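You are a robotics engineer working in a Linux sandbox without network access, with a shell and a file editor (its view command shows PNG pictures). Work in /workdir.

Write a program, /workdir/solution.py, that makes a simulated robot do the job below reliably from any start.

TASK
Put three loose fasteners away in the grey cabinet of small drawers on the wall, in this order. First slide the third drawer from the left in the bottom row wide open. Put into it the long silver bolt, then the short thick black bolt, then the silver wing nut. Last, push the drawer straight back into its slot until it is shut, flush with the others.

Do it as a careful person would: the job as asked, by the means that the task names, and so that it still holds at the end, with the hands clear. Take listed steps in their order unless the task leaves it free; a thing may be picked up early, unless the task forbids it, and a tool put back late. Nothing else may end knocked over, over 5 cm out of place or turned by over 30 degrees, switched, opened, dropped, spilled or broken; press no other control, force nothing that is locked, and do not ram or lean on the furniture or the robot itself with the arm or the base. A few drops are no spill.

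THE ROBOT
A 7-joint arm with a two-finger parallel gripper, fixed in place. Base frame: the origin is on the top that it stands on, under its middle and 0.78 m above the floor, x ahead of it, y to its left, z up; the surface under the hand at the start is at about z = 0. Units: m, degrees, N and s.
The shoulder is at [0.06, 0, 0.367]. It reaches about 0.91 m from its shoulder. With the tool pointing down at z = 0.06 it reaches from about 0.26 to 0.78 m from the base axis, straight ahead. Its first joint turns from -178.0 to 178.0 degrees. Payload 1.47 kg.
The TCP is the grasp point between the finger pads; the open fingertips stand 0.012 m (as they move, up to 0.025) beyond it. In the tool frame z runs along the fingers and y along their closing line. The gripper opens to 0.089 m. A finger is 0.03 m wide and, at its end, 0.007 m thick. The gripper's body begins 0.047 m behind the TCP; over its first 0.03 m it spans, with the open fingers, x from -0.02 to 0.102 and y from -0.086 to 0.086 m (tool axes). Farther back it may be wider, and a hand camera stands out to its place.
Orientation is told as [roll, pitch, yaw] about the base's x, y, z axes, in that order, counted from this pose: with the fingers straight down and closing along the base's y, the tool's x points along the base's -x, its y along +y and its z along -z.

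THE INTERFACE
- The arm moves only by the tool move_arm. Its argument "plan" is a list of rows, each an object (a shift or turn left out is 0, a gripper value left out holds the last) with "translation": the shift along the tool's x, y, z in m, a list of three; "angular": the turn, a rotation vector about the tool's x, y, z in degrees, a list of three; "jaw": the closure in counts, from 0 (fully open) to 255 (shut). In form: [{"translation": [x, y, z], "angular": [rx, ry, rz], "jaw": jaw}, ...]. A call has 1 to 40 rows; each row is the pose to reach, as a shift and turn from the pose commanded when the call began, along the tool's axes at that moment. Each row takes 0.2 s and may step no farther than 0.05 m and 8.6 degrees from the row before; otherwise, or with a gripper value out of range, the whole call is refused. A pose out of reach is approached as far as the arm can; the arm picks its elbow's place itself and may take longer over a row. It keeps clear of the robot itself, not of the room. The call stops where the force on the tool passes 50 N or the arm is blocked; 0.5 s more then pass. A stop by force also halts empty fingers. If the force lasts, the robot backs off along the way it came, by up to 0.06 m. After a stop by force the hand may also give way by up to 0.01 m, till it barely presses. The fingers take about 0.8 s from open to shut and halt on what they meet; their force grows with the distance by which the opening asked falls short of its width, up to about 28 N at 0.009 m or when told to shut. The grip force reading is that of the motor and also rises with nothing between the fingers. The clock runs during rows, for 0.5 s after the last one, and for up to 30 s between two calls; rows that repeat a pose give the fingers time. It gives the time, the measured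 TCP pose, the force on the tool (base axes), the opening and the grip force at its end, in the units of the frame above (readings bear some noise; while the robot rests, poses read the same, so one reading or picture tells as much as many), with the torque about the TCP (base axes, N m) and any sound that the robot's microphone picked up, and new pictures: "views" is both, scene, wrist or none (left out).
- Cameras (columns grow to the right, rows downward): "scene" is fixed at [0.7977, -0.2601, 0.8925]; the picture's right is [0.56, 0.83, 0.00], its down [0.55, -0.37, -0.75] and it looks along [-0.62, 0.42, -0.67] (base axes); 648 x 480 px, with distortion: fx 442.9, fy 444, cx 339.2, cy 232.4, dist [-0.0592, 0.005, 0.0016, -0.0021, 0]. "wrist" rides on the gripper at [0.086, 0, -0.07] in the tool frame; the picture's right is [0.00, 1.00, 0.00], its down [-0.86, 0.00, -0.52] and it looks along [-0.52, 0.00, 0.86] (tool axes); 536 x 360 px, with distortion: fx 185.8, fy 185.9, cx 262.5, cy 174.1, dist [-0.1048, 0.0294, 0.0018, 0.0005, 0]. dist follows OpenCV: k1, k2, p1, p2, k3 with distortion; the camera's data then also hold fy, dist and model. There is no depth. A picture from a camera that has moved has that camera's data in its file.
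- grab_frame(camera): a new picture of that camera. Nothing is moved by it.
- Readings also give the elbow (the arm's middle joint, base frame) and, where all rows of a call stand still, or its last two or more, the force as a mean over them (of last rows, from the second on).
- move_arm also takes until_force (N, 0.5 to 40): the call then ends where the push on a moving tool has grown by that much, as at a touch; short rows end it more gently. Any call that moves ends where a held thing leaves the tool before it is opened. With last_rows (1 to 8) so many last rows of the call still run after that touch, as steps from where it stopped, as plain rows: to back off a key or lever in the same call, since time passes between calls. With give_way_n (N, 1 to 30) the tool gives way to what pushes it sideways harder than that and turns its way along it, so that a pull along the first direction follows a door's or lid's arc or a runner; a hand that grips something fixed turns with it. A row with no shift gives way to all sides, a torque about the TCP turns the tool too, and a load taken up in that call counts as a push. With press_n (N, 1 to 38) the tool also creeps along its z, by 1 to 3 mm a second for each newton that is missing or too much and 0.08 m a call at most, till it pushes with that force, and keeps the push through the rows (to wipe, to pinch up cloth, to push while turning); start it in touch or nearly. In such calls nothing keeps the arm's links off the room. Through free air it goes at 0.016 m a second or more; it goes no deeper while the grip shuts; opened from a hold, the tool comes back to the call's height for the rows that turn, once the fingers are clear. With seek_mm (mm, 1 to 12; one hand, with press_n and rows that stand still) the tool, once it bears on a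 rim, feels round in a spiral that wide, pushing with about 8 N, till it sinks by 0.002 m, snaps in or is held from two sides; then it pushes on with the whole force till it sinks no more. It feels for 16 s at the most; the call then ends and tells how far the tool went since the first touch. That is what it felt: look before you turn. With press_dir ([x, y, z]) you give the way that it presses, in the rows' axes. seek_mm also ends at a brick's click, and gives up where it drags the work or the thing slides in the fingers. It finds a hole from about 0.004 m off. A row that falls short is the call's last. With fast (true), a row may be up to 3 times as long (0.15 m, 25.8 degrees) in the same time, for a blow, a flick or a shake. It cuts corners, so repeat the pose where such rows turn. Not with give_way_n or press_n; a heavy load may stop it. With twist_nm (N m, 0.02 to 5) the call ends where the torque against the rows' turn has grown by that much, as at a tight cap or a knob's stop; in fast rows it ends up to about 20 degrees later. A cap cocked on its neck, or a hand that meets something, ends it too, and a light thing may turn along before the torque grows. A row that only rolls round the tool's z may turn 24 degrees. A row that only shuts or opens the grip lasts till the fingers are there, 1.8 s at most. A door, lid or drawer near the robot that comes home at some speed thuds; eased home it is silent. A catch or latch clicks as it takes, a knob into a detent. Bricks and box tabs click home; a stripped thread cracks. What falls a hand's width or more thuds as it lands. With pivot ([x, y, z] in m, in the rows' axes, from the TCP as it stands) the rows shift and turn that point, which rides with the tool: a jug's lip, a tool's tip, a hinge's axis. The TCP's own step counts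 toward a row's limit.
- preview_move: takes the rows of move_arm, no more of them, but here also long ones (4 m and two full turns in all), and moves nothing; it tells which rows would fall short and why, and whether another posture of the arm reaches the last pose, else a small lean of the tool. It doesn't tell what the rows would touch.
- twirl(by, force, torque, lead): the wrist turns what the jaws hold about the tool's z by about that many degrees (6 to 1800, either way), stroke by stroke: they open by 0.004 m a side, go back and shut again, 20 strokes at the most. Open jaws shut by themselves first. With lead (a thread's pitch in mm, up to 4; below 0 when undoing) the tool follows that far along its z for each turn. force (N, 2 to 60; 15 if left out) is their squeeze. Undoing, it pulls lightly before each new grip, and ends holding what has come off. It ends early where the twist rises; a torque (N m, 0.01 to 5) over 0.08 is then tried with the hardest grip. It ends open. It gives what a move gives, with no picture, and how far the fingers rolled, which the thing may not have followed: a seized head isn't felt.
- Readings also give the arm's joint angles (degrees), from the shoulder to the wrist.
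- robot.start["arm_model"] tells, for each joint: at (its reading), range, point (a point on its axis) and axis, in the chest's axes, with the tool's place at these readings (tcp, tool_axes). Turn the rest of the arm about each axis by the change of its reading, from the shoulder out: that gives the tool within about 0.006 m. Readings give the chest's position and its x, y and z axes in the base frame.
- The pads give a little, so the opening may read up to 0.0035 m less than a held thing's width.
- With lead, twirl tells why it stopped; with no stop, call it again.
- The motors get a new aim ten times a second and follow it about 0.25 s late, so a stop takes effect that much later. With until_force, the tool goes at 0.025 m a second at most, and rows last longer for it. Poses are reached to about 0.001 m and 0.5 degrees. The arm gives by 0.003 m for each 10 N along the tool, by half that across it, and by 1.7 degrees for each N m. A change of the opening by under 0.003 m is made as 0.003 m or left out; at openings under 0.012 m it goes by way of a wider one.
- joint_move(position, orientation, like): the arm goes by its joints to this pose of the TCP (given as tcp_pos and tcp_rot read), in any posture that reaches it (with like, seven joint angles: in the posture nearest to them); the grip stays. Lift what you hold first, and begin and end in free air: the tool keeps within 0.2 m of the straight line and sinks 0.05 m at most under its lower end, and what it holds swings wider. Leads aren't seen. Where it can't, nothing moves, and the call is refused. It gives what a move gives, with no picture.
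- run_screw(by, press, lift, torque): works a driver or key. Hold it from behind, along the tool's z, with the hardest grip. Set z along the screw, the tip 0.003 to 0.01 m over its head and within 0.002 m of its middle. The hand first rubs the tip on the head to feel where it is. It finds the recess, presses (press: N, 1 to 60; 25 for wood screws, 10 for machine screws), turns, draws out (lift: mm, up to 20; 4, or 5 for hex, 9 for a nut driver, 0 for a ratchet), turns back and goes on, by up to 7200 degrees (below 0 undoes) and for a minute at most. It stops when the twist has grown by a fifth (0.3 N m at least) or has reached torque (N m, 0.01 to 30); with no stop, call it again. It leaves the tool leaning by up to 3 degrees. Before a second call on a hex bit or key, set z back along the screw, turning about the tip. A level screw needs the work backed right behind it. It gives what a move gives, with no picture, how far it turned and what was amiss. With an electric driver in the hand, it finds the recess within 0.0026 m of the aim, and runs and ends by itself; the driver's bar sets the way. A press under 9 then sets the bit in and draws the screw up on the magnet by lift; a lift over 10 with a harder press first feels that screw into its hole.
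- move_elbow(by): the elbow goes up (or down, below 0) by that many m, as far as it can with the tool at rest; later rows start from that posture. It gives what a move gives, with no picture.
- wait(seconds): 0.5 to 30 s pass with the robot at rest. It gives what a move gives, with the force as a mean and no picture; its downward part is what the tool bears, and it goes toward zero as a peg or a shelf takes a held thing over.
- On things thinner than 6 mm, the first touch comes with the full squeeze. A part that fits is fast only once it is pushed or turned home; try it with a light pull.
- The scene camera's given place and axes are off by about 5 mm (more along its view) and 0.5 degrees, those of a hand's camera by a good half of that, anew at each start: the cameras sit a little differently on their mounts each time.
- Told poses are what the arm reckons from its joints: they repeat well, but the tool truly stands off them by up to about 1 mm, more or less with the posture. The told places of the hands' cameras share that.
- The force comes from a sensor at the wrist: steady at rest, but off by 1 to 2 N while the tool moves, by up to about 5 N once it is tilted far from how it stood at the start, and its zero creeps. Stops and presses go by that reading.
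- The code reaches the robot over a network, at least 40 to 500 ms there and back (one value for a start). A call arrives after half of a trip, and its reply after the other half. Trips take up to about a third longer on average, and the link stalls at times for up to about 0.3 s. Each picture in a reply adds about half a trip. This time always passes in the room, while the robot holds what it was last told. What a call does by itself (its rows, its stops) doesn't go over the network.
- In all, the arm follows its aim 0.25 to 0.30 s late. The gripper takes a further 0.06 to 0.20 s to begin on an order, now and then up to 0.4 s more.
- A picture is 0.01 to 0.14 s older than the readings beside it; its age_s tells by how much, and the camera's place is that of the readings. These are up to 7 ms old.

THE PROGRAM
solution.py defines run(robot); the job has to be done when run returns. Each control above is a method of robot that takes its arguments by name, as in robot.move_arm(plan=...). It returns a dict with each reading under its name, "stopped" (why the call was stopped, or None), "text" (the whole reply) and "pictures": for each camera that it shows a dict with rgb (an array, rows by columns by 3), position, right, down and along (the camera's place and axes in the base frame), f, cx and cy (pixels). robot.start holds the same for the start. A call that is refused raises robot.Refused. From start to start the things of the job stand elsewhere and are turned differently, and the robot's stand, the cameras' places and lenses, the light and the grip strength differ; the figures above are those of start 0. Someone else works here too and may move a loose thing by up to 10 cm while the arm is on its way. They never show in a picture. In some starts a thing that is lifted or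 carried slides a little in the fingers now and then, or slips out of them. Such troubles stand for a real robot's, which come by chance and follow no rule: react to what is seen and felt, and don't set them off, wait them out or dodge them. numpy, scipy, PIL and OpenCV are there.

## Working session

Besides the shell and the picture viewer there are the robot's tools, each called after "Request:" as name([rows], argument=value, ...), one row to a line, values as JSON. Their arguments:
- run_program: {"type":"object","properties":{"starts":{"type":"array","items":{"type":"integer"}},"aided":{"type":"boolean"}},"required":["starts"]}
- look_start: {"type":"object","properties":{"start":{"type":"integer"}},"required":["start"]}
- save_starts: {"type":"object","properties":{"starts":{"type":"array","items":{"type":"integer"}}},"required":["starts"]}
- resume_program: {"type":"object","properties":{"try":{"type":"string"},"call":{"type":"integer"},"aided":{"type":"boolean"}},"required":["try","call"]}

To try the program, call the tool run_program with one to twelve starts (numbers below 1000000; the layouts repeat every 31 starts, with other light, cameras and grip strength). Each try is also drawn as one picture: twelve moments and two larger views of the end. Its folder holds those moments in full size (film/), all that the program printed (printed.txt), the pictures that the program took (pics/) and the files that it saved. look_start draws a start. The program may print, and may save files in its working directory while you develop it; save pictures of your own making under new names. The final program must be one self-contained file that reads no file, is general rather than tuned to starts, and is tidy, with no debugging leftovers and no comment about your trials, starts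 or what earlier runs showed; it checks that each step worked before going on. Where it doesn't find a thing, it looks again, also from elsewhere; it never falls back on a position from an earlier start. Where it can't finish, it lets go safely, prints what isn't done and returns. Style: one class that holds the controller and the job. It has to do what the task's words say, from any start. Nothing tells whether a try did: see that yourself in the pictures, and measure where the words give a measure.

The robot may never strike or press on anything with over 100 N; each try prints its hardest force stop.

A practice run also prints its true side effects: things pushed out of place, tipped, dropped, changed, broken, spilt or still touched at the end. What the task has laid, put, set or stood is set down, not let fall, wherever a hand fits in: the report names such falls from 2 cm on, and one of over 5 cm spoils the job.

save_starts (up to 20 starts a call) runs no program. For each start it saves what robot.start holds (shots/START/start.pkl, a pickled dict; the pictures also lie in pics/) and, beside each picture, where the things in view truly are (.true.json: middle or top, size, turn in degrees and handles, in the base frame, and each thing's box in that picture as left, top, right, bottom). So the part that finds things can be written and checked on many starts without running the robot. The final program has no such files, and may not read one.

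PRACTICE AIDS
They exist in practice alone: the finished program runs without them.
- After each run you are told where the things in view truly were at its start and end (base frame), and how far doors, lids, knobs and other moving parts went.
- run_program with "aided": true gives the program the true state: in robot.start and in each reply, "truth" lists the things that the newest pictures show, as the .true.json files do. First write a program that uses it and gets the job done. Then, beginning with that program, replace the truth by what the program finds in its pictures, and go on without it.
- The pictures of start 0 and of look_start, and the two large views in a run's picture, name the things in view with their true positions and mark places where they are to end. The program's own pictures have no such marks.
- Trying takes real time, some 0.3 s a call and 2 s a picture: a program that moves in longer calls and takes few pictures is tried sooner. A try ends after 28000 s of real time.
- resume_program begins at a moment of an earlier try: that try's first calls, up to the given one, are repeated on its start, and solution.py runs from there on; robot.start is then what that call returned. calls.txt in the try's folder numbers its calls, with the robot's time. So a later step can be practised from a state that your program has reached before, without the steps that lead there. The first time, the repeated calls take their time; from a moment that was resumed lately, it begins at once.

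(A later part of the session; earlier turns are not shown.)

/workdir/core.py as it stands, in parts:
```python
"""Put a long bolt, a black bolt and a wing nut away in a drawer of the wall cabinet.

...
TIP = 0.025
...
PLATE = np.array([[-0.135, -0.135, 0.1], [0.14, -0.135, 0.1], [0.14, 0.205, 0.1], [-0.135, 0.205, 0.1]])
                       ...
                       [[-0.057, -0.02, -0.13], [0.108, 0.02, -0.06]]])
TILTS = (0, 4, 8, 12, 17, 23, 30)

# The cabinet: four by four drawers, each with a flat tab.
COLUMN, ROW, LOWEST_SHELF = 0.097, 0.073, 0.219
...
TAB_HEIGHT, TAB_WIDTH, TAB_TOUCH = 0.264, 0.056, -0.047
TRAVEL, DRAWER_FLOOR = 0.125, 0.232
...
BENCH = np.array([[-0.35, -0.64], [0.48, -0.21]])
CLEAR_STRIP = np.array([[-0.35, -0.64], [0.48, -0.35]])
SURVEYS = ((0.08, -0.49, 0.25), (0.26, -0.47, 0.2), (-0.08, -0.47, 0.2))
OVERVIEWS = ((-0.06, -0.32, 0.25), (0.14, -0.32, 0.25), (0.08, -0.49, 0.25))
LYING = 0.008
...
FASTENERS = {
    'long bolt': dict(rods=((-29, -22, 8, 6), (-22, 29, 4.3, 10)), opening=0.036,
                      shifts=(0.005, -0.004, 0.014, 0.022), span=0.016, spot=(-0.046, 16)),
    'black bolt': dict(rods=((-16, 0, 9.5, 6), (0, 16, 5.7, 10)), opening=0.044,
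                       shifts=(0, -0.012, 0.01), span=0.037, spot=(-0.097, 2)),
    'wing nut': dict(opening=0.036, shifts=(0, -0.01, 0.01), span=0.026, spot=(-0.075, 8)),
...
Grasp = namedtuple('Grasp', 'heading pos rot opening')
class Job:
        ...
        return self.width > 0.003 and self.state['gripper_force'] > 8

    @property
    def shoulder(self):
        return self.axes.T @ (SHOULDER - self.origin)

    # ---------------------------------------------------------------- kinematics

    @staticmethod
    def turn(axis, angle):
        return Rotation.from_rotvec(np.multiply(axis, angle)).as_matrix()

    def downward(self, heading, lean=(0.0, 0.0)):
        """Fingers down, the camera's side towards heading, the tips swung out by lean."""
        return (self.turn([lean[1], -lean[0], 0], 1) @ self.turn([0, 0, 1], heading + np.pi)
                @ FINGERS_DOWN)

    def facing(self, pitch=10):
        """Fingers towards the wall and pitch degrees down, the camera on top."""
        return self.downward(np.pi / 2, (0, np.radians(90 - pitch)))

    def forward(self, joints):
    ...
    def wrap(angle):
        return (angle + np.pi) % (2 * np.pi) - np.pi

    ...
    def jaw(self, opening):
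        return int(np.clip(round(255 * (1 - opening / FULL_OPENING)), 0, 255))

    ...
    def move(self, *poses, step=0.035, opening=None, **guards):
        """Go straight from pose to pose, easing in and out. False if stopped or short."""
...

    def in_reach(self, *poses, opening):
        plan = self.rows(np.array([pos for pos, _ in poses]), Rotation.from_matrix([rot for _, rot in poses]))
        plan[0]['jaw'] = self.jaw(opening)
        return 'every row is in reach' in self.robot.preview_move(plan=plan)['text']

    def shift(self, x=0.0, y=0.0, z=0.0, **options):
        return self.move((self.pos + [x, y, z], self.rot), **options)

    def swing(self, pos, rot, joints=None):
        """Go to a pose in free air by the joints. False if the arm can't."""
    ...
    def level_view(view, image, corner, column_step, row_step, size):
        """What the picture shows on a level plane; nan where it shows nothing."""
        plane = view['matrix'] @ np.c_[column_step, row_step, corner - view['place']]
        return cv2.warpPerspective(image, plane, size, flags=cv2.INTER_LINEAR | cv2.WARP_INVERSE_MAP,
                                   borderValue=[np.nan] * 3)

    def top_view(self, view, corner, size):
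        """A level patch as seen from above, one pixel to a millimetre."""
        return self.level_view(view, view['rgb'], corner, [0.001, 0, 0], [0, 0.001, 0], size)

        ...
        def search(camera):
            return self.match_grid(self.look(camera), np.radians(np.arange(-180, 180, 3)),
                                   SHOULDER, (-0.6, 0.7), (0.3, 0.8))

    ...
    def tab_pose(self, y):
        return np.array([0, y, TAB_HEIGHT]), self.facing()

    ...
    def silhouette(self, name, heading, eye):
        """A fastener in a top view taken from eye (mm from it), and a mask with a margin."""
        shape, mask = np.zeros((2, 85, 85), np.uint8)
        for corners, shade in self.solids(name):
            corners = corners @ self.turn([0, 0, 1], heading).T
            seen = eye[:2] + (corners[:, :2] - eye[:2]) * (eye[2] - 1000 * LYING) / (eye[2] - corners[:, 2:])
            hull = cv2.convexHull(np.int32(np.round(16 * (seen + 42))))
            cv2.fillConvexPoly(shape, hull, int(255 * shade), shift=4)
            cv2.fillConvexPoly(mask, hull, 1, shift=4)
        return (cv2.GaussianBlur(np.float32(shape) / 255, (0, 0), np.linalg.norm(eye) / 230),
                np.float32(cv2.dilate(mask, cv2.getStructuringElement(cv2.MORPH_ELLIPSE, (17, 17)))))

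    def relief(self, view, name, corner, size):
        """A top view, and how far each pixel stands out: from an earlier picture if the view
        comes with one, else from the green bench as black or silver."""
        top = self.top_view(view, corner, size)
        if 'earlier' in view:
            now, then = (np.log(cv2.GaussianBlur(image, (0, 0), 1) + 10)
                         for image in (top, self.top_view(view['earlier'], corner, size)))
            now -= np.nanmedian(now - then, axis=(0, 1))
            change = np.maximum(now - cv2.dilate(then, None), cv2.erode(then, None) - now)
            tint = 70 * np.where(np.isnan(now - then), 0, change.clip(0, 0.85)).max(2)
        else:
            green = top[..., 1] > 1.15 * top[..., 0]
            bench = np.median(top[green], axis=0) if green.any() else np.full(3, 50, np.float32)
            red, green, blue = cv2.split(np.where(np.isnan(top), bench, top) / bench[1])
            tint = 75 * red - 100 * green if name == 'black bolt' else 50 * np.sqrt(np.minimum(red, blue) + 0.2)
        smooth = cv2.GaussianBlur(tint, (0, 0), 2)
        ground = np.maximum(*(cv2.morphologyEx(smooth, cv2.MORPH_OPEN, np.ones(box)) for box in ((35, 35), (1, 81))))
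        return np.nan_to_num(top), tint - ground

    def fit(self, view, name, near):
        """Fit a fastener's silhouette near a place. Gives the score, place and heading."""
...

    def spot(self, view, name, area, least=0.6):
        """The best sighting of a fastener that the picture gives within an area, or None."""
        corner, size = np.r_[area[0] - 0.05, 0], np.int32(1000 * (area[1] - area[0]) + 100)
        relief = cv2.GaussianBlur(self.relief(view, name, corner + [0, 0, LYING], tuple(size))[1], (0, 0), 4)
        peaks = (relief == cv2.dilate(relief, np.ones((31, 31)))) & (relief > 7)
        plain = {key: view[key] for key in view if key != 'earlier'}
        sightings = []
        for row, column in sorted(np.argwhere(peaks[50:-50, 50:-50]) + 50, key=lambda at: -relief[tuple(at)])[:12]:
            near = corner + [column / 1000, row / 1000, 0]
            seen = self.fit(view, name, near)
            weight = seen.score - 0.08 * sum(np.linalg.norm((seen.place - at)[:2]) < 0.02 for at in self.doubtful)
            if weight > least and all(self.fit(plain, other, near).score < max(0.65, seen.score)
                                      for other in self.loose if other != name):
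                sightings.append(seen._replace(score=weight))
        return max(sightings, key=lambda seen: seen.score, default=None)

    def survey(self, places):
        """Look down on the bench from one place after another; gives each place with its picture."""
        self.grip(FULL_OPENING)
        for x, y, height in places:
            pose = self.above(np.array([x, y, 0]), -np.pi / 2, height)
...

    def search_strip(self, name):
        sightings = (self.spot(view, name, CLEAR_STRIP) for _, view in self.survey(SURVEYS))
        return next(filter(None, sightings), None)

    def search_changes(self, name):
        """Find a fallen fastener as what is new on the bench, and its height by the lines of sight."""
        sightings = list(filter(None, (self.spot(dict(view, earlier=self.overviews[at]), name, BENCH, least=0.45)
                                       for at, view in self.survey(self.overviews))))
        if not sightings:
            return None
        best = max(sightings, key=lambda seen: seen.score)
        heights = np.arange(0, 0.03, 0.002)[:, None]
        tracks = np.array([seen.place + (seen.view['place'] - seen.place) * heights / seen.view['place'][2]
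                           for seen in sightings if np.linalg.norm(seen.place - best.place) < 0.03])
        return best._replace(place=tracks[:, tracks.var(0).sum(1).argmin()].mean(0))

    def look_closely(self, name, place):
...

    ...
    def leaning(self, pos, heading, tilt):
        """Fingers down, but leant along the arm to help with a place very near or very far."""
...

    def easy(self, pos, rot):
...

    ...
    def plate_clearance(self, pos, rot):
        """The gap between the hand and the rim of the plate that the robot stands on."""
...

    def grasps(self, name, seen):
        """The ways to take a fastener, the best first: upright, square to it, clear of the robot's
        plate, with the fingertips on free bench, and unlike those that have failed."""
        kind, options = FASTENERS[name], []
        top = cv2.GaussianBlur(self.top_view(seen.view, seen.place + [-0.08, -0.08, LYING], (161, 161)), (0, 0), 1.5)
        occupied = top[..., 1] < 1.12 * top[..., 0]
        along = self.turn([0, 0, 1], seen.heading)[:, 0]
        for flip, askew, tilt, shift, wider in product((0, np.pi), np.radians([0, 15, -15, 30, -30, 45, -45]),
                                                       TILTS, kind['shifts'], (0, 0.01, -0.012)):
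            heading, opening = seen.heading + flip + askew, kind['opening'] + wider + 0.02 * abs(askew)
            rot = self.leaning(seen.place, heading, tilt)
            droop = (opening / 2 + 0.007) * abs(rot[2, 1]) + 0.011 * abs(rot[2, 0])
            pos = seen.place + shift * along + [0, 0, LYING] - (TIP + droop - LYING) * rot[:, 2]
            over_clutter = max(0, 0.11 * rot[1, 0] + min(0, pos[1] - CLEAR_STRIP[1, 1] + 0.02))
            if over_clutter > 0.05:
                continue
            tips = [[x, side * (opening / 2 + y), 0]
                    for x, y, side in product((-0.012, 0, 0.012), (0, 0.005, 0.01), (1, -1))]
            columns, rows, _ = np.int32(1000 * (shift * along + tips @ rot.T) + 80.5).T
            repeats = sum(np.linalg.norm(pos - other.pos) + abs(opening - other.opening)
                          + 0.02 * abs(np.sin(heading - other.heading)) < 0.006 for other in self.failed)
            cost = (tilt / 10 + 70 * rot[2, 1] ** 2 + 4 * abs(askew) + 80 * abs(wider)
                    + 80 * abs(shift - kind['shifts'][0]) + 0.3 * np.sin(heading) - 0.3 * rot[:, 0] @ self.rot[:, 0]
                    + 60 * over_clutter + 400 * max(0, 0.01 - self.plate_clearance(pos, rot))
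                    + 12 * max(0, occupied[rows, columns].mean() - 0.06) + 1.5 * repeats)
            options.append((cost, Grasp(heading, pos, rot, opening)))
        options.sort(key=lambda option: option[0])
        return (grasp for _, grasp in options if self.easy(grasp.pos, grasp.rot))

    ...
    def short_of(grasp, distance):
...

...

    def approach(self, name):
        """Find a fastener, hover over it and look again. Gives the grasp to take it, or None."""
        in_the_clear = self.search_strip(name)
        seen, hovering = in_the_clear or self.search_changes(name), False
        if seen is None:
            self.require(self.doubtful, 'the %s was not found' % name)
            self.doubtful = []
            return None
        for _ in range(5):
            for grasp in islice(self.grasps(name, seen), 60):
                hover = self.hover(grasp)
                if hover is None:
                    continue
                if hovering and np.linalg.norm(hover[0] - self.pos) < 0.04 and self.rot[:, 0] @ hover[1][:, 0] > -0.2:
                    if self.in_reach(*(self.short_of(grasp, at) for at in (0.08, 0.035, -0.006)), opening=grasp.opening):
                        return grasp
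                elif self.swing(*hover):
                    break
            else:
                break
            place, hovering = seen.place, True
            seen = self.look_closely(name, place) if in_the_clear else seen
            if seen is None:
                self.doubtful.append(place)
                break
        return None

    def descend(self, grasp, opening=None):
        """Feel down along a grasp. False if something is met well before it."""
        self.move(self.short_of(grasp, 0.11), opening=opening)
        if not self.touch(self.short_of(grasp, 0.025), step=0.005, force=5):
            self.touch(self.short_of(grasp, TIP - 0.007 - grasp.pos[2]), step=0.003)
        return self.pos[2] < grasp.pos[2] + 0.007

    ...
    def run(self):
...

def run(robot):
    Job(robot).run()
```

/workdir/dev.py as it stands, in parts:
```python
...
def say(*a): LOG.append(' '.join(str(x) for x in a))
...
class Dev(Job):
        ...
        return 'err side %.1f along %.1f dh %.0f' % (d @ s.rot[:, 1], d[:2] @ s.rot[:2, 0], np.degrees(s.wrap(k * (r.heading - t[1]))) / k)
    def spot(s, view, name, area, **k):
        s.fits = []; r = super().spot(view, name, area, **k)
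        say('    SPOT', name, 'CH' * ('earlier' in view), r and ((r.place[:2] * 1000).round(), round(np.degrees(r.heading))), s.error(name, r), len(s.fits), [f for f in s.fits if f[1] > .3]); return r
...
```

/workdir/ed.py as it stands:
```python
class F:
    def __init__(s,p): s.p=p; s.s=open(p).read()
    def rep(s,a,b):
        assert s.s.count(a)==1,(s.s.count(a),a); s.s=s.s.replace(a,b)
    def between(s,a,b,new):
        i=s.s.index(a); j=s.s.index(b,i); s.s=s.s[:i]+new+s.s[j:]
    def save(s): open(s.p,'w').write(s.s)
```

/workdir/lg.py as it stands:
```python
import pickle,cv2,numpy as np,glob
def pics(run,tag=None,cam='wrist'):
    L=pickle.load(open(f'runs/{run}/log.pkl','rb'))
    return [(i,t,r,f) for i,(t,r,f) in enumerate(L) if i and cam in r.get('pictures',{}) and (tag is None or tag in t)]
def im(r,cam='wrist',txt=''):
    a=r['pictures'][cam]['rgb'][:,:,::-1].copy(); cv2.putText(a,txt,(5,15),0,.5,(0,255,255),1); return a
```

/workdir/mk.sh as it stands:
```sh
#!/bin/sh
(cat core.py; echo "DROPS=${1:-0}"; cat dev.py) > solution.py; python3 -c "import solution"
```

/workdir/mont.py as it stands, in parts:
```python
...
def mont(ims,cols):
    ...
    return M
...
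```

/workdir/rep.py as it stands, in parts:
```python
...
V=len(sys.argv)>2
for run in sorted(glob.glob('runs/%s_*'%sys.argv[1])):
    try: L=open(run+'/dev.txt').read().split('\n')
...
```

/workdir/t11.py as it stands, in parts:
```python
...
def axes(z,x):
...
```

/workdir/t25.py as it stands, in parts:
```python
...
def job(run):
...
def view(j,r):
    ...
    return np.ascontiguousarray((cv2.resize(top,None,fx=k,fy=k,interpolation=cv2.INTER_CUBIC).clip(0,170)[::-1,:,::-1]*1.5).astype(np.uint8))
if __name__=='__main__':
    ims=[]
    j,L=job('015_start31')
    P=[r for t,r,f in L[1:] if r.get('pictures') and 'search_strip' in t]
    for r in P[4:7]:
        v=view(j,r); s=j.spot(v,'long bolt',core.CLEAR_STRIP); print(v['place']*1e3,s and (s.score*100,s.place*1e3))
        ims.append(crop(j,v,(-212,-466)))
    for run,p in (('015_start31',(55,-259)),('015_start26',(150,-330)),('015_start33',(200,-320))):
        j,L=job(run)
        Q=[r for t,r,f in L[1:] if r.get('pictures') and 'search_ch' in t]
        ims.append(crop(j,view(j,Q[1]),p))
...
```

View /workdir/v/a.png

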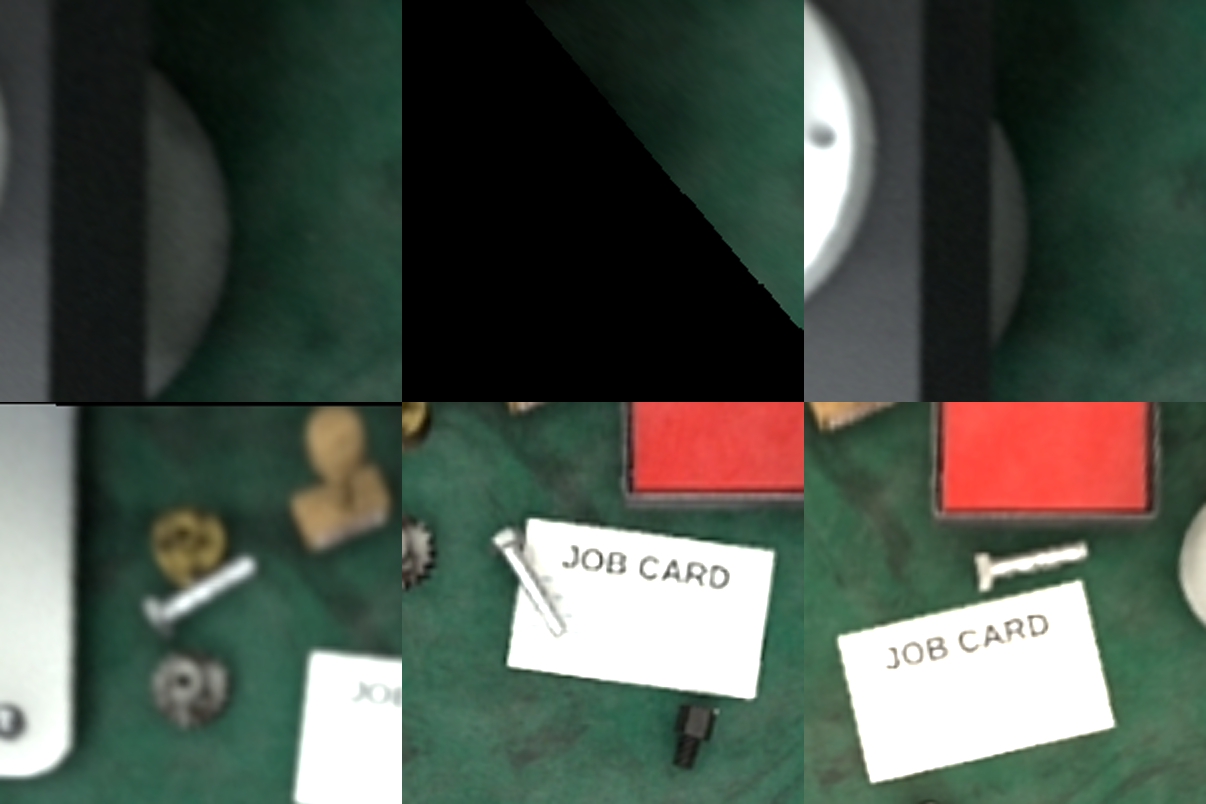

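```bash
cd /workdir && cat > t26.py <<'EOF'
from t25 import *
import sys,re,importlib
from multiprocessing import Pool
TN={'long bolt':'bolt','black bolt':'black bolt','wing nut':'wing nut'}
def cases(run):
    j,L=job(run)
    names=[re.search(r'CHANGE (\w+ \w+)',l)[1] for l in open(f'runs/{run}/dev.txt') if 'CHANGE' in l]
    P=[r for t,r,f in L[1:] if r.get('pictures') and t==''][:3]
    truth={}; Q=[]; out=[]; seen=set()
    for t,r,f in L:
        for x in r.get('truth',[]): truth[x['name']]=x
        if r.get('pictures') and 'search_ch' in t:
            Q.append(r)
            if len(Q)==3:
                n=names.pop(0); tr=truth[TN[n]]; p=j.axes.T@(tr['centre']-j.origin)
                key=(n,)+tuple((p[:2]*200).round())
                if key not in seen and p[2]<.1 and p[1]<-.21:
                    seen.add(key); out.append((run,n,p,np.radians(tr['yaw'])-np.arctan2(j.axes[1,0],j.axes[0,0]),tr['tilt'],Q))
                Q=[]
    return P,out
def ev(run):
    P,C=cases(run); j,L=job(run); res=[]
    V=[view(j,r) for r in P]
    for _,n,p,h,tilt,Q in C:
        W=[view(j,r) for r in Q]; j.overviews=dict(enumerate(V)); j.survey=lambda places: enumerate(W)
        j.loose=list(core.FASTENERS)[list(core.FASTENERS).index(n):]
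        s=j.search_changes(n); k=2
        res.append('%s %-10s %s tilt %3d  '%(run[2:],n,p*1e3,tilt)+('None' if s is None else '%.2f d %.0f z %.0f dh %.0f'%(s.score,1e3*np.linalg.norm((s.place-p)[:2]),s.place[2]*1e3,np.degrees(j.wrap(k*(s.heading-h)))/k)))
    return res
if __name__=='__main__':
    runs=[r[5:] for pre in sys.argv[1:] for r in sorted(glob.glob('runs/%s_*'%pre))]
    with Pool(6) as p:
        for r in p.map(ev,runs):
            for l in r: print(l)
EOF
nproc; python3 t26.py 013 015 > /tmp/a.txt
cat > edit3.py <<'EOF'
from ed import F
f=F('core.py')
f.rep("""            now -= np.nanmedian(now - then, axis=(0, 1))
            change = np.maximum(now - cv2.dilate(then, None), cv2.erode(then, None) - now)
            tint = 70 * np.where(np.isnan(now - then), 0, change.clip(0, 0.85)).max(2)
""","""            small = abs(now - np.log(cv2.medianBlur(np.uint8(np.nan_to_num(top)), 41) + 10.0))
            now -= np.nanmedian(now - then, axis=(0, 1))
            change = np.maximum(now - cv2.dilate(then, None), cv2.erode(then, None) - now)
            tint = np.float32(70 * np.where(np.isnan(now - then), 0, np.minimum(change, small).clip(0, 0.85)).max(2))
""")
f.rep("""            near = corner + [column / 1000, row / 1000, 0]
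""","""            near = corner + [column / 1000, row / 1000, 0]
            if self.under_plate(near):
                continue
""")
f.rep("""    def spot(self, view""","""    def under_plate(self, place):
        x, y, _ = self.origin + self.axes @ place
        return PLATE[0, 0] < x < PLATE[2, 0] and PLATE[0, 1] < y < PLATE[2, 1]

    def spot(self, view""")
f.save()
EOF
python3 edit3.py; python3 t26.py 013 015 > /tmp/b.txt; paste /tmp/a.txt <(cut -c50- /tmp/b.txt | sed 's/.*tilt *[0-9]*/ |/')
```

```text
2
3_start13 long bolt  [ 145. -233.    6.] tilt 120  0.75 d 6 z 0 dh 1	  0.82 d 8 z 2 dh 1
3_start14 long bolt  [ 133. -365.    7.] tilt 119  0.82 d 45 z 0 dh 62	  0.66 d 4 z 0 dh 11
3_start14 long bolt  [ 287. -357.    7.] tilt  60  0.84 d 1 z 0 dh 4	  0.85 d 1 z 0 dh 4
3_start14 long bolt  [ 284. -350.    8.] tilt  69  0.82 d 184 z 0 dh 7	  0.83 d 3 z 0 dh 4
3_start15 long bolt  [ 136. -255.    6.] tilt 119  0.92 d 6 z 4 dh -4	  0.93 d 6 z 4 dh -4
5_start26 long bolt  [ 116. -321.   10.] tilt   2  0.65 d 113 z 0 dh -40	  0.59 d 114 z 0 dh -43
5_start26 long bolt  [ 111. -323.   10.] tilt   2  0.64 d 117 z 0 dh -30	  0.58 d 118 z 0 dh -33
5_start28 long bolt  [ -10. -355.   16.] tilt 114  0.72 d 5 z 0 dh -0	  None
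5_start28 black bolt [  19. -220.    8.] tilt 120  0.71 d 6 z 0 dh 1	  None
5_start29 black bolt [  19. -232.   10.] tilt  33  0.74 d 2 z 2 dh 38	  0.62 d 3 z 0 dh -64
5_start29 wing nut   [ 147. -503.    5.] tilt 114  0.65 d 4 z 0 dh 4	  0.64 d 4 z 0 dh 4
5_start29 wing nut   [ 180. -514.    5.] tilt 114  0.65 d 12 z 0 dh -64	  0.66 d 14 z 0 dh -79
5_start29 wing nut   [ 172. -511.    6.] tilt  90  0.66 d 4 z 0 dh -19	  0.67 d 4 z 0 dh -19
5_start31 long bolt  [  52. -256.    9.] tilt   0  0.95 d 5 z 4 dh -2	  0.96 d 5 z 2 dh -2
5_start31 long bolt  [  55. -259.    9.] tilt   0  0.86 d 6 z 4 dh -3	  0.88 d 4 z 4 dh -3
5_start32 black bolt [ 211. -345.   18.] tilt  90  0.89 d 6 z 4 dh -52	  0.84 d 7 z 2 dh -49
5_start32 black bolt [ 166. -350.   18.] tilt  90  0.94 d 5 z 4 dh 85	  0.91 d 5 z 4 dh 88
5_start32 wing nut   [ 111. -290.   10.] tilt   0  0.67 d 131 z 0 dh -18	  0.77 d 131 z 0 dh -42
5_start33 long bolt  [ 210. -298.    9.] tilt   0  0.78 d 115 z 0 dh -2	  0.68 d 33 z 0 dh 1
```

```bash
cd /workdir && cat > t27.py <<'EOF'
from t26 import *
ims=[]
for run,idx in (('015_start26',0),('015_start28',0),('015_start28',1),('015_start32',2),('015_start33',0)):
    P,C=cases(run); j,L=job(run); _,n,p,h,tilt,Q=C[idx]
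    k=1 if p[0]>.05 else 0
    v=dict(view(j,Q[k]),earlier=view(j,P[k])); c=p*[1,1,0]+[.03*k,0,0]
    top,rel=j.relief(v,n,c+[-.12,-.12,.008],(241,241))
    then=np.nan_to_num(j.top_view(v['earlier'],c+[-.12,-.12,.008],(241,241)))
    ims.append(np.vstack([then[::-1,:,::-1].clip(0,255),top[::-1,:,::-1].clip(0,255),np.dstack([rel[::-1].clip(0,63)*4]*3)]).astype(np.uint8))
    j.loose=list(core.FASTENERS)[list(core.FASTENERS).index(n):]
    print(run,n,['%s %.2f'%(o,j.fit({a:v[a] for a in v if a!='earlier'} if o!=n else v,o,p*[1,1,0]).score) for o in j.loose])
cv2.imwrite('v/a.png',mont(ims,5))
EOF
python3 t27.py
```

```text
015_start26 long bolt ['long bolt 0.52', 'black bolt 0.00', 'wing nut 0.00']
015_start28 long bolt ['long bolt 0.73', 'black bolt 0.00', 'wing nut 0.68']
015_start28 black bolt ['black bolt 0.61', 'wing nut 0.00']
015_start32 wing nut ['wing nut 0.57']
015_start33 long bolt ['long bolt 0.65', 'black bolt 0.00', 'wing nut 0.48']
```

View /workdir/v/a.png

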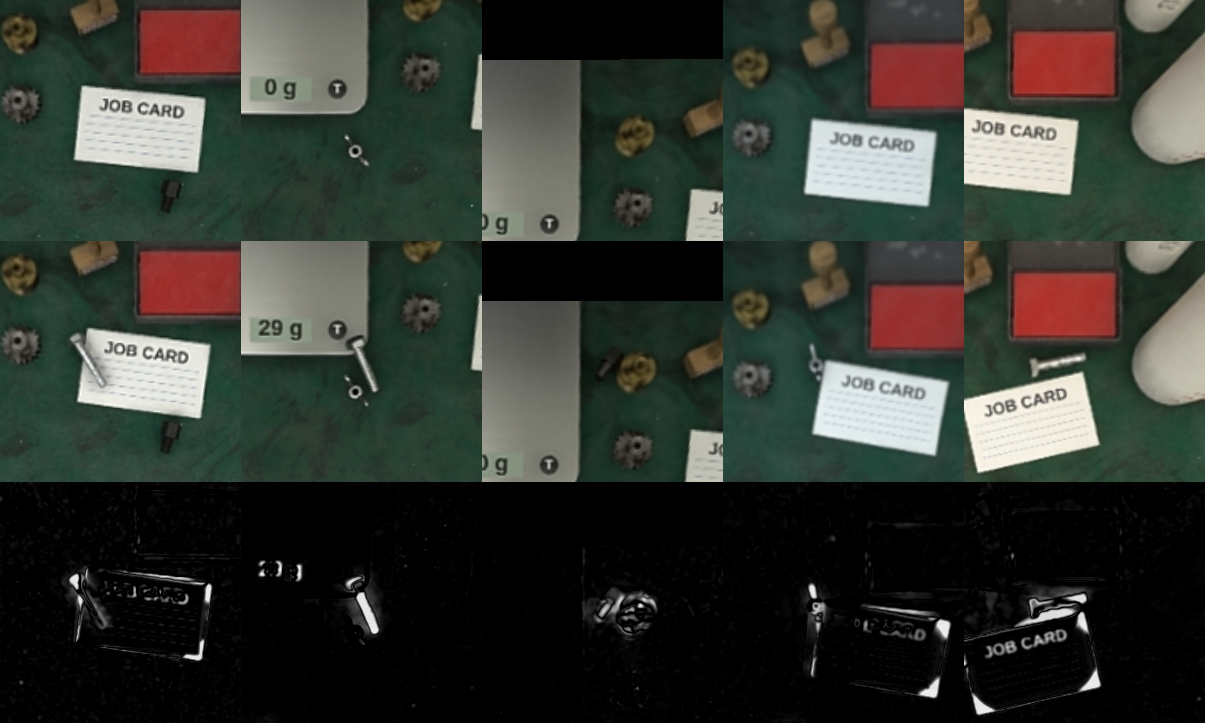

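```bash
cd /workdir && cat > edit4.py <<'EOF'
from ed import F
f=F('core.py')
f.rep("""            small = abs(now - np.log(cv2.medianBlur(np.uint8(np.nan_to_num(top)), 41) + 10.0))
""","""            small = np.maximum(*(cv2.morphologyEx(np.nan_to_num(now), hat, self.disc(23))
                                 for hat in (cv2.MORPH_TOPHAT, cv2.MORPH_BLACKHAT)))
""")
f.rep("""tint = np.float32(70 * np.where(np.isnan(now - then), 0, np.minimum(change, small).clip(0, 0.85)).max(2))""","""tint = 70 * np.where(np.isnan(now - then), 0, np.minimum(change, small).clip(0, 0.85)).max(2)""")
f.rep("""cv2.dilate(mask, cv2.getStructuringElement(cv2.MORPH_ELLIPSE, (17, 17)))""","""cv2.dilate(mask, self.disc(17))""")
f.rep("""    @staticmethod
    def solids(name):""","""    @staticmethod
    def disc(size):
        return cv2.getStructuringElement(cv2.MORPH_ELLIPSE, (size, size))

    @staticmethod
    def solids(name):""")
f.save()
EOF
python3 edit4.py; python3 t26.py 013 015 > /tmp/b.txt; paste /tmp/a.txt <(cut -c50- /tmp/b.txt | sed 's/.*tilt *[0-9]*/ |/'); python3 t27.py
```

```text
3_start13 long bolt  [ 145. -233.    6.] tilt 120  0.75 d 6 z 0 dh 1	  0.83 d 4 z 0 dh 1
3_start14 long bolt  [ 133. -365.    7.] tilt 119  0.82 d 45 z 0 dh 62	  0.72 d 5 z 0 dh 11
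3_start14 long bolt  [ 287. -357.    7.] tilt  60  0.84 d 1 z 0 dh 4	  0.85 d 1 z 0 dh 4
3_start14 long bolt  [ 284. -350.    8.] tilt  69  0.82 d 184 z 0 dh 7	  0.81 d 3 z 0 dh 4
3_start15 long bolt  [ 136. -255.    6.] tilt 119  0.92 d 6 z 4 dh -4	  0.93 d 6 z 4 dh -4
5_start26 long bolt  [ 116. -321.   10.] tilt   2  0.65 d 113 z 0 dh -40	  0.61 d 4 z 0 dh 2
5_start26 long bolt  [ 111. -323.   10.] tilt   2  0.64 d 117 z 0 dh -30	  0.60 d 5 z 0 dh 3
5_start28 long bolt  [ -10. -355.   16.] tilt 114  0.72 d 5 z 0 dh -0	  0.74 d 5 z 0 dh -0
5_start28 black bolt [  19. -220.    8.] tilt 120  0.71 d 6 z 0 dh 1	  0.70 d 7 z 0 dh 1
5_start29 black bolt [  19. -232.   10.] tilt  33  0.74 d 2 z 2 dh 38	  0.72 d 2 z 2 dh 38
5_start29 wing nut   [ 147. -503.    5.] tilt 114  0.65 d 4 z 0 dh 4	  0.66 d 4 z 0 dh 4
5_start29 wing nut   [ 180. -514.    5.] tilt 114  0.65 d 12 z 0 dh -64	  0.65 d 12 z 0 dh -64
5_start29 wing nut   [ 172. -511.    6.] tilt  90  0.66 d 4 z 0 dh -19	  0.67 d 4 z 0 dh -10
5_start31 long bolt  [  52. -256.    9.] tilt   0  0.95 d 5 z 4 dh -2	  0.95 d 5 z 2 dh -2
5_start31 long bolt  [  55. -259.    9.] tilt   0  0.86 d 6 z 4 dh -3	  0.90 d 5 z 4 dh -3
5_start32 black bolt [ 211. -345.   18.] tilt  90  0.89 d 6 z 4 dh -52	  0.87 d 5 z 6 dh -49
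5_start32 black bolt [ 166. -350.   18.] tilt  90  0.94 d 5 z 4 dh 85	  0.92 d 4 z 6 dh -89
5_start32 wing nut   [ 111. -290.   10.] tilt   0  0.67 d 131 z 0 dh -18	  0.77 d 132 z 0 dh -39
5_start33 long bolt  [ 210. -298.    9.] tilt   0  0.78 d 115 z 0 dh -2	  0.69 d 46 z 0 dh 4
015_start26 long bolt ['long bolt 0.63', 'black bolt 0.00', 'wing nut 0.00']
015_start28 long bolt ['long bolt 0.77', 'black bolt 0.00', 'wing nut 0.68']
015_start28 black bolt ['black bolt 0.70', 'wing nut 0.00']
015_start32 wing nut ['wing nut 0.63']
015_start33 long bolt ['long bolt 0.67', 'black bolt 0.00', 'wing nut 0.48']
```

View /workdir/v/a.png

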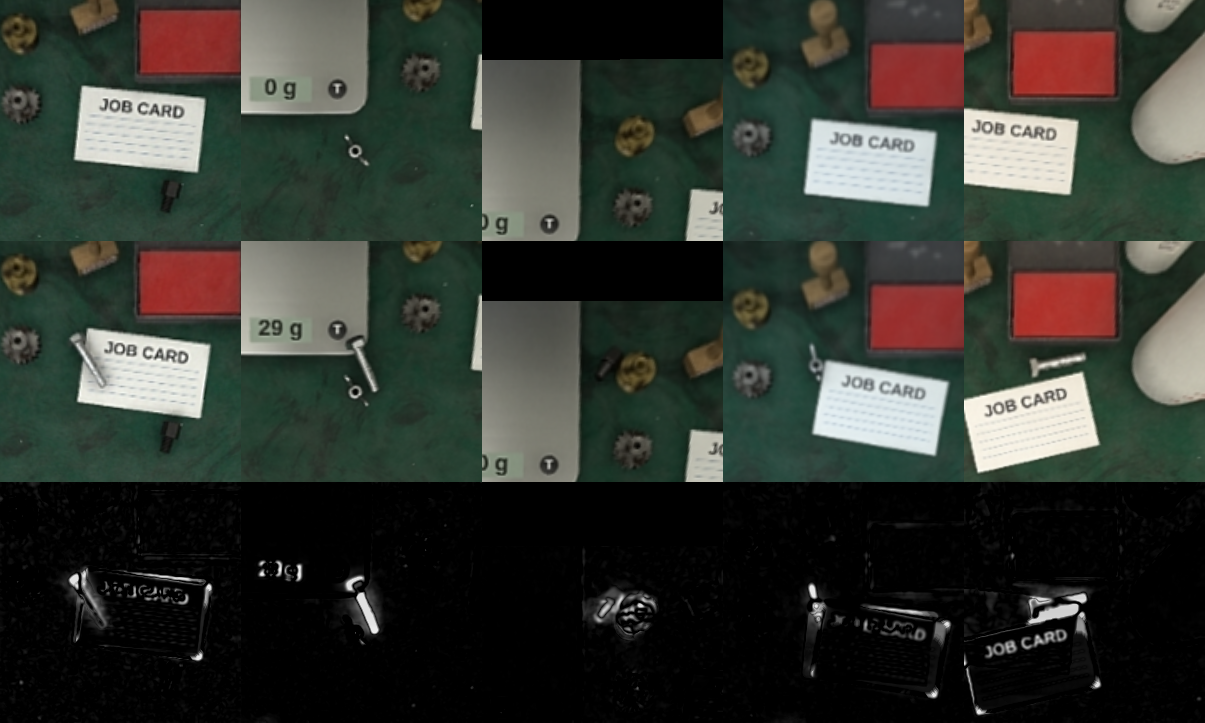

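```bash
cd /workdir && cat > edit5.py <<'EOF'
from ed import F
f=F('core.py')
f.between("    def relief(self","    def fit(self",'''    def novelty(self, top, earlier):
        """How far each pixel of a top view belongs to a small thing that wasn't there earlier."""
        now, then = (np.log(cv2.GaussianBlur(image, (0, 0), 1) + 10) for image in (top, earlier))
        small = np.maximum(*(cv2.morphologyEx(np.nan_to_num(now), hat, self.disc(23))
                             for hat in (cv2.MORPH_TOPHAT, cv2.MORPH_BLACKHAT)))
        now -= np.nanmedian(now - then, axis=(0, 1))
        change = np.maximum(now - cv2.dilate(then, None), cv2.erode(then, None) - now)
        void = np.isnan(now - then).any(2) | (top[..., 1] > 1.6 * top[..., 0])
        return 70 * np.where(void, 0, np.minimum(change, small).clip(0, 0.85).max(2))

    @staticmethod
    def contrast(top, name):
        """How far each pixel of a top view is black, or silver, rather than green like the bench."""
        green = top[..., 1] > 1.15 * top[..., 0]
        bench = np.median(top[green], axis=0) if green.any() else np.full(3, 50, np.float32)
        red, green, blue = cv2.split(np.where(np.isnan(top), bench, top) / bench[1])
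        return 75 * red - 100 * green if name == 'black bolt' else 50 * np.sqrt(np.minimum(red, blue) + 0.2)

    def relief(self, view, name, corner, size):
        """A top view and how far each pixel stands out, from an earlier view if there is one."""
        top = self.top_view(view, corner, size)
        if 'earlier' in view:
            tint = self.novelty(top, self.top_view(view['earlier'], corner, size))
        else:
            tint = self.contrast(top, name)
        smooth = cv2.GaussianBlur(tint, (0, 0), 2)
        grounds = (cv2.morphologyEx(smooth, cv2.MORPH_OPEN, np.ones(box)) for box in ((35, 35), (1, 81)))
        return np.nan_to_num(top), tint - np.maximum(*grounds)

''')
f.save()
EOF
python3 edit5.py; python3 t26.py 013 015 > /tmp/c.txt; paste /tmp/b.txt <(cut -c50- /tmp/c.txt | sed 's/.*tilt *[0-9]*/ |/'); grep -n "pick>\|PICK\|HELD" runs/015_start31/dev.txt | sed -E 's/\[[ 0-9-]+\] g/g/' | cut -c1-130 | sed -n 8,30p
```

```text
3_start13 long bolt  [ 145. -233.    6.] tilt 120  0.83 d 4 z 0 dh 1	  0.82 d 1 z 0 dh 1
3_start14 long bolt  [ 133. -365.    7.] tilt 119  0.72 d 5 z 0 dh 11	  0.72 d 5 z 0 dh 11
3_start14 long bolt  [ 287. -357.    7.] tilt  60  0.85 d 1 z 0 dh 4	  0.88 d 0 z 0 dh 4
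3_start14 long bolt  [ 284. -350.    8.] tilt  69  0.81 d 3 z 0 dh 4	  0.85 d 3 z 0 dh 4
3_start15 long bolt  [ 136. -255.    6.] tilt 119  0.93 d 6 z 4 dh -4	  0.93 d 6 z 4 dh -4
5_start26 long bolt  [ 116. -321.   10.] tilt   2  0.61 d 4 z 0 dh 2	  0.67 d 1 z 0 dh 2
5_start26 long bolt  [ 111. -323.   10.] tilt   2  0.60 d 5 z 0 dh 3	  0.58 d 4 z 0 dh 6
5_start28 long bolt  [ -10. -355.   16.] tilt 114  0.74 d 5 z 0 dh -0	  0.83 d 5 z 6 dh -9
5_start28 black bolt [  19. -220.    8.] tilt 120  0.70 d 7 z 0 dh 1	  0.76 d 7 z 0 dh 1
5_start29 black bolt [  19. -232.   10.] tilt  33  0.72 d 2 z 2 dh 38	  0.73 d 4 z 4 dh -7
5_start29 wing nut   [ 147. -503.    5.] tilt 114  0.66 d 4 z 0 dh 4	  0.67 d 4 z 0 dh 4
5_start29 wing nut   [ 180. -514.    5.] tilt 114  0.65 d 12 z 0 dh -64	  0.69 d 4 z 0 dh -1
5_start29 wing nut   [ 172. -511.    6.] tilt  90  0.67 d 4 z 0 dh -10	  0.66 d 4 z 0 dh -10
5_start31 long bolt  [  52. -256.    9.] tilt   0  0.95 d 5 z 2 dh -2	  0.97 d 5 z 2 dh -2
5_start31 long bolt  [  55. -259.    9.] tilt   0  0.90 d 5 z 4 dh -3	  0.91 d 5 z 4 dh -3
5_start32 black bolt [ 211. -345.   18.] tilt  90  0.87 d 5 z 6 dh -49	  0.87 d 5 z 6 dh -46
5_start32 black bolt [ 166. -350.   18.] tilt  90  0.92 d 4 z 6 dh -89	  0.92 d 4 z 6 dh -89
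5_start32 wing nut   [ 111. -290.   10.] tilt   0  0.77 d 132 z 0 dh -39	  0.77 d 132 z 0 dh -39
5_start33 long bolt  [ 210. -298.    9.] tilt   0  0.69 d 46 z 0 dh 4	  0.65 d 58 z 0 dh 1
48:    HELD True 10.0
70:    PICK long bolt [  53. -257.   29.] 240 open 46
71: 63 pick>descend             m t110 [  53.5 -256.7  138.9] F [-0.9  0.3  0.2] w46.0 g0  
72: 64 pick>descend             m t115 [  53.4 -257.2   54. ] F [-0.1 -0.2  0.2] w46.0 g0  
73: 65 pick>descend             m t117 [  53.8 -256.9   44.8] F [-0.7  0.1  0.8] w46.0 g0 stopped in row 6: TOUCH 
74: 66 pick>lift                m t120 [  52.7 -351.   153.8] F [-0.2  0.4  0.1] w46.0 g0  
75:    HELD False 46.0
156:    PICK long bolt [  53. -257.   29.] 240 open 56
157:146 pick>descend             m t259 [  53.2 -256.5  138.6] F [-0.5  0.   0.5] w56.4 g0  
158:147 pick>descend             m t264 [  53.4 -256.7   53.9] F [-0.9 -0.2  0.3] w56.4 g0  
159:148 pick>descend             m t266 [  53.4 -257.5   35.9] F [-0.9 -0.1  0.7] w56.4 g0 stopped in row 9: TOUCH 
160:149 pick>pick                m t268 [  53.3 -257.4   39.2] F [-0.7  0.2  0.6] w56.4 g0  
161:150 pick>grip                m t269 [  53.1 -257.5   39.3] F [-1.3  0.1  0.3] w0.0 g19  
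162:151 pick>grip                m t271 [  53.3 -257.5   39.4] F [-1.2  0.   0.1] w55.9 g0  
163:152 pick>lift                m t274 [  52.4 -349.5  154.6] F [-0.8 -0.1  0.5] w55.9 g0  
164:    HELD False 55.9
182:    PICK long bolt [  57. -261.   29.] 237 open 46
183:169 pick>descend             m t299 [  56.7 -260.9  139.3] F [-0.8  0.1  0.9] w46.4 g0  
184:170 pick>descend             m t304 [  56.3 -260.6   54. ] F [-0.9  0.   0.8] w46.4 g0  
185:171 pick>descend             m t306 [  57.4 -260.6   37.5] F [-0.8  0.3  1. ] w46.4 g1 stopped in row 9: TOUCH 
186:172 pick>lift                m t309 [  56.  -350.9  154. ] F [-0.7  0.   0.6] w46.4 g0  
187:    HELD False 46.4
205:    PICK long bolt [  65. -256.   29.] 252 open 52
```

```bash
cd /workdir && cat > t28.py <<'EOF'
from t25 import *
import sys
from multiprocessing import Pool
def ev(run):
    j,L=job(run); out=[]
    P=[r for t,r,f in L[1:] if r.get('pictures') and t==''][:3]
    for n in core.FASTENERS:
        j.loose=[n]
        for r in P:
            s=j.spot(view(j,r),n,np.array([[-.35,-.34],[.48,-.21]]),least=.45)
            if s and s.place[1]>-.345: out.append('%s %.2f %s'%(n[0],s.score,s.place[:2]*1e3))
    return run[4:]+' '+'; '.join(out)
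if __name__=='__main__':
    runs=[r[5:] for pre in sys.argv[1:] for r in sorted(glob.glob('runs/%s_*'%pre))]
    with Pool(2) as p: print('\n'.join(p.map(ev,runs)))
EOF
python3 t28.py 014 015
```

```text
start16 w 0.54 [-244. -243.]
start17 
start18 w 0.62 [-209. -315.]
start19 w 0.53 [-240. -239.]
start23 
start24 w 0.45 [-253. -236.]
start25 w 0.51 [-236. -241.]
start30 w 0.60 [-235. -246.]
start26 l 0.47 [ 403. -343.]; w 0.51 [-242. -242.]
start28 w 0.51 [-235. -243.]
start29 l 0.46 [ 405. -341.]; w 0.54 [-242. -238.]
start31 l 0.50 [ 410. -344.]; w 0.48 [-234. -235.]
start32 w 0.57 [-235. -244.]
start33 
```

```bash
cd /workdir && cat > edit6.py <<'EOF'
from ed import F
f=F('core.py')
f.between("    def search_strip(self","    def search_changes(self",'''    def search(self, name, places, area, least=0.6):
        """The first sighting of a fastener within an area from any of the places, or None."""
        sightings = (self.spot(view, name, area, least) for _, view in self.survey(places))
        return next(filter(None, sightings), None)

''')
f.rep("""        in_the_clear = self.search_strip(name)
        seen, hovering = in_the_clear or self.search_changes(name), False
""","""        in_the_clear = self.search(name, SURVEYS, CLEAR_STRIP)
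        seen = in_the_clear or self.search_changes(name) or self.search(name, OVERVIEWS, BENCH, least=0.66)
""")
f.between("        for _ in range(5):\n            for grasp in islice","    def descend(self",'''        for looks in range(5):
            for grasp in islice(self.grasps(name, seen), 60):
                hover = self.hover(grasp)
                if hover is None:
                    continue
                if looks and self.close_to(*hover):
                    if self.in_reach(grasp):
                        return grasp
                elif self.swing(*hover):
                    break
            else:
                return None
            place = seen.place
            seen = self.look_closely(name, place) if in_the_clear else seen
            if seen is None:
                self.doubtful.append(place)
                return None
        return None

''')
f.between("    def in_reach(self","    def shift(self","")
f.rep('''    def approach(self, name):''','''    def close_to(self, pos, rot):
        return np.linalg.norm(pos - self.pos) < 0.04 and self.rot[:, 0] @ rot[:, 0] > -0.2

    def in_reach(self, grasp):
        places = np.array([self.short_of(grasp, distance)[0] for distance in (0.08, 0.035, -0.006)])
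        plan = self.rows(places, Rotation.from_matrix([grasp.rot] * 3))
        plan[0]['jaw'] = self.jaw(grasp.opening)
        return 'every row is in reach' in self.robot.preview_move(plan=plan)['text']

    def approach(self, name):''')
f.between("    def grasps(self","    @staticmethod\n    def short_of",'''    def grasp_cost(self, grasp, seen, occupied):
        """How awkward a grasp is: lopsided, a long turn away, with the camera over the clutter,
        near the robot's plate, with the fingertips on other things, or like one that has failed."""
        heading, pos, rot, opening = grasp
        over_clutter = max(0, 0.11 * rot[1, 0] + min(0, pos[1] - CLEAR_STRIP[1, 1] + 0.02))
        if over_clutter > 0.05:
            return np.inf
        tips = [[x, side * (opening / 2 + y), TIP - LYING]
                for x, y, side in product((-0.012, 0, 0.012), (0, 0.005, 0.01), (1, -1))]
        columns, rows, _ = np.int32(1000 * (pos + tips @ rot.T - seen.place) + 80.5).T
        repeats = sum(np.linalg.norm(pos - other.pos) + abs(opening - other.opening)
                      + 0.02 * abs(np.sin(heading - other.heading)) < 0.006 for other in self.failed)
        return (70 * rot[2, 1] ** 2 + 0.3 * np.sin(heading) - 0.3 * rot[:, 0] @ self.rot[:, 0]
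                + 60 * over_clutter + 400 * max(0, 0.01 - self.plate_clearance(pos, rot))
                + 12 * max(0, occupied[rows, columns].mean() - 0.06) + 1.5 * repeats)

    def grasps(self, name, seen):
        """The ways to take a fastener that the arm reaches, the plainest and least awkward first."""
        kind, options = FASTENERS[name], []
        top = self.top_view(seen.view, seen.place + [-0.08, -0.08, LYING], (161, 161))
        red, green, _ = cv2.split(cv2.GaussianBlur(top, (0, 0), 1.5))
        occupied = green < 1.12 * red
        along = self.turn([0, 0, 1], seen.heading)[:, 0]
        for flip, askew, tilt, shift, wider in product((0, np.pi), np.radians(SKEWS), TILTS,
                                                       kind['shifts'], (0, 0.01, -0.012)):
            heading, opening = seen.heading + flip + askew, kind['opening'] + wider + 0.02 * abs(askew)
            rot = self.leaning(seen.place, heading, tilt)
            droop = (opening / 2 + 0.007) * abs(rot[2, 1]) + 0.011 * abs(rot[2, 0])
            pos = seen.place + shift * along + [0, 0, LYING] - (TIP + droop - LYING) * rot[:, 2]
            grasp = Grasp(heading, pos, rot, opening)
            oddness = tilt / 10 + 4 * abs(askew) + 80 * abs(wider) + 80 * abs(shift - kind['shifts'][0])
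            options.append((oddness + self.grasp_cost(grasp, seen, occupied), grasp))
        options.sort(key=lambda option: option[0])
        return (grasp for cost, grasp in options if cost < np.inf and self.easy(grasp.pos, grasp.rot))

''')
f.rep("TILTS = (0, 4, 8, 12, 17, 23, 30)\n","TILTS = (0, 4, 8, 12, 17, 23, 30)\nSKEWS = (0, 15, -15, 30, -30, 45, -45)\n")
f.save()
f=F('dev.py')
f.between("    def in_reach(s","def run(robot)","""    def in_reach(s, g):
        r = super().in_reach(g); say('    REACH', r, 'tilt %.0f' % np.degrees(np.arccos(min(1, -g.rot[2, 2]))), 'clear %.3f' % s.plate_clearance(g.pos, g.rot)); return r
""")
f.rep("def spot(s, view, name, area, **k):\n        s.fits = []; r = super().spot(view, name, area, **k)","def spot(s, view, name, area, *a, **k):\n        s.fits = []; r = super().spot(view, name, area, *a, **k)")
f.save()
EOF
python3 edit6.py; awk 'length>110{print FILENAME": "FNR": "length": "$0}' core.py; python3 -m pyflakes core.py 2>&1 | head
```

```text
core.py: 227: 113:         maps = cv2.initUndistortRectifyMap(lens, np.array(picture.get('dist', np.zeros(5)), float), None, padded,
core.py: 265: 116:             slices = np.array([self.level_view(view, grey, corner + [0, 0, z + rise], right * dx, inward * dy, size)
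core.py: 282: 115:                 best = (score[row, column], yaw, centre + right * (across[0] + dx * column) + inward * depths[row])
core.py: 358: 112:         self.move(self.tab_pose(TAB_TOUCH - TRAVEL - 0.03), self.tab_pose(TAB_TOUCH - TRAVEL - 0.01), opening=0)
core.py: 460: 115:         score *= (0.88 < colour[1] / colour[0] < 1.38) * min(1, (relief[inner].mean() - relief[outer].mean()) / 15)
core.py: 465: 112:             score *= (shade < 0.82 if name == 'black bolt' else shade > 1.2) * np.clip(2 * on_bench - 0.8, 0, 1)
core.py: 479: 115:         for row, column in sorted(np.argwhere(peaks[50:-50, 50:-50]) + 50, key=lambda at: -relief[tuple(at)])[:12]:
core.py: 484: 114:             weight = seen.score - 0.08 * sum(np.linalg.norm((seen.place - at)[:2]) < 0.02 for at in self.doubtful)
core.py: 505: 113:         sightings = list(filter(None, (self.spot(dict(view, earlier=self.overviews[at]), name, BENCH, least=0.45)
python3.13: No module named pyflakes
```

```bash
cd /workdir && cat > edit7.py <<'EOF'
from ed import F
f=F('core.py')
f.rep("""        maps = cv2.initUndistortRectifyMap(lens, np.array(picture.get('dist', np.zeros(5)), float), None, padded,
                                           (rgb.shape[1] + 120, rgb.shape[0] + 120), cv2.CV_32FC1)
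""","""        distortion = np.array(picture.get('dist', np.zeros(5)), float)
        maps = cv2.initUndistortRectifyMap(lens, distortion, None, padded,
                                           (rgb.shape[1] + 120, rgb.shape[0] + 120), cv2.CV_32FC1)
""")
f.rep("""            slices = np.array([self.level_view(view, grey, corner + [0, 0, z + rise], right * dx, inward * dy, size)
                               for z in heights])
""","""            slices = np.array([self.level_view(view, grey, corner + [0, 0, z], right * dx, inward * dy, size)
                               for z in heights + rise])
""")
f.rep("""                best = (score[row, column], yaw, centre + right * (across[0] + dx * column) + inward * depths[row])
""","""                place = centre + right * (across[0] + dx * column) + inward * depths[row]
                best = (score[row, column], yaw, place)
""")
f.rep("""        self.move(self.tab_pose(TAB_TOUCH - TRAVEL - 0.03), self.tab_pose(TAB_TOUCH - TRAVEL - 0.01), opening=0)
""","""        drawn_out = TAB_TOUCH - TRAVEL
        self.move(self.tab_pose(drawn_out - 0.03), self.tab_pose(drawn_out - 0.01), opening=0)
""")
f.rep("""        score *= (0.88 < colour[1] / colour[0] < 1.38) * min(1, (relief[inner].mean() - relief[outer].mean()) / 15)
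""","""        colourless = 0.88 < colour[1] / colour[0] < 1.38
        score *= colourless * min(1, (relief[inner].mean() - relief[outer].mean()) / 15)
""")
f.rep("""            score *= (shade < 0.82 if name == 'black bolt' else shade > 1.2) * np.clip(2 * on_bench - 0.8, 0, 1)
""","""            right_shade = shade < 0.82 if name == 'black bolt' else shade > 1.2
            score *= right_shade * np.clip(2 * on_bench - 0.8, 0, 1)
""")
f.rep("""        peaks = (relief == cv2.dilate(relief, np.ones((31, 31)))) & (relief > 7)
""","""        summits = (relief == cv2.dilate(relief, np.ones((31, 31)))) & (relief > 7)
        peaks = np.argwhere(summits[50:-50, 50:-50]) + 50
""")
f.rep("sorted(np.argwhere(peaks[50:-50, 50:-50]) + 50, key=lambda at: -relief[tuple(at)])[:12]:","sorted(peaks, key=lambda at: -relief[tuple(at)])[:12]:")
f.rep("""            weight = seen.score - 0.08 * sum(np.linalg.norm((seen.place - at)[:2]) < 0.02 for at in self.doubtful)
""","""            doubts = sum(np.linalg.norm((seen.place - at)[:2]) < 0.02 for at in self.doubtful)
            weight = seen.score - 0.08 * doubts
""")
f.rep("""        sightings = list(filter(None, (self.spot(dict(view, earlier=self.overviews[at]), name, BENCH, least=0.45)
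                                       for at, view in self.survey(self.overviews))))
""","""        views = (dict(view, earlier=self.overviews[at]) for at, view in self.survey(self.overviews))
        sightings = list(filter(None, (self.spot(view, name, BENCH, least=0.45) for view in views)))
""")
f.save()
EOF
python3 edit7.py; awk 'length>110{print FILENAME": "FNR": "length": "$0}' core.py; python3 - <<'EOF'
import re,ast
s=open('/workdir/core.py').read(); t=ast.parse(s)
names=[n.name for n in ast.walk(t) if isinstance(n,ast.FunctionDef)]+[x.id for n in t.body if isinstance(n,ast.Assign) for tg in n.targets for x in ast.walk(tg) if isinstance(x,ast.Name)]
print([n for n in names if len(re.findall(r'\b'+n+r'\b',s))<2])
EOF
./mk.sh "(1,1,1)"
```

```text
['__init__']
```

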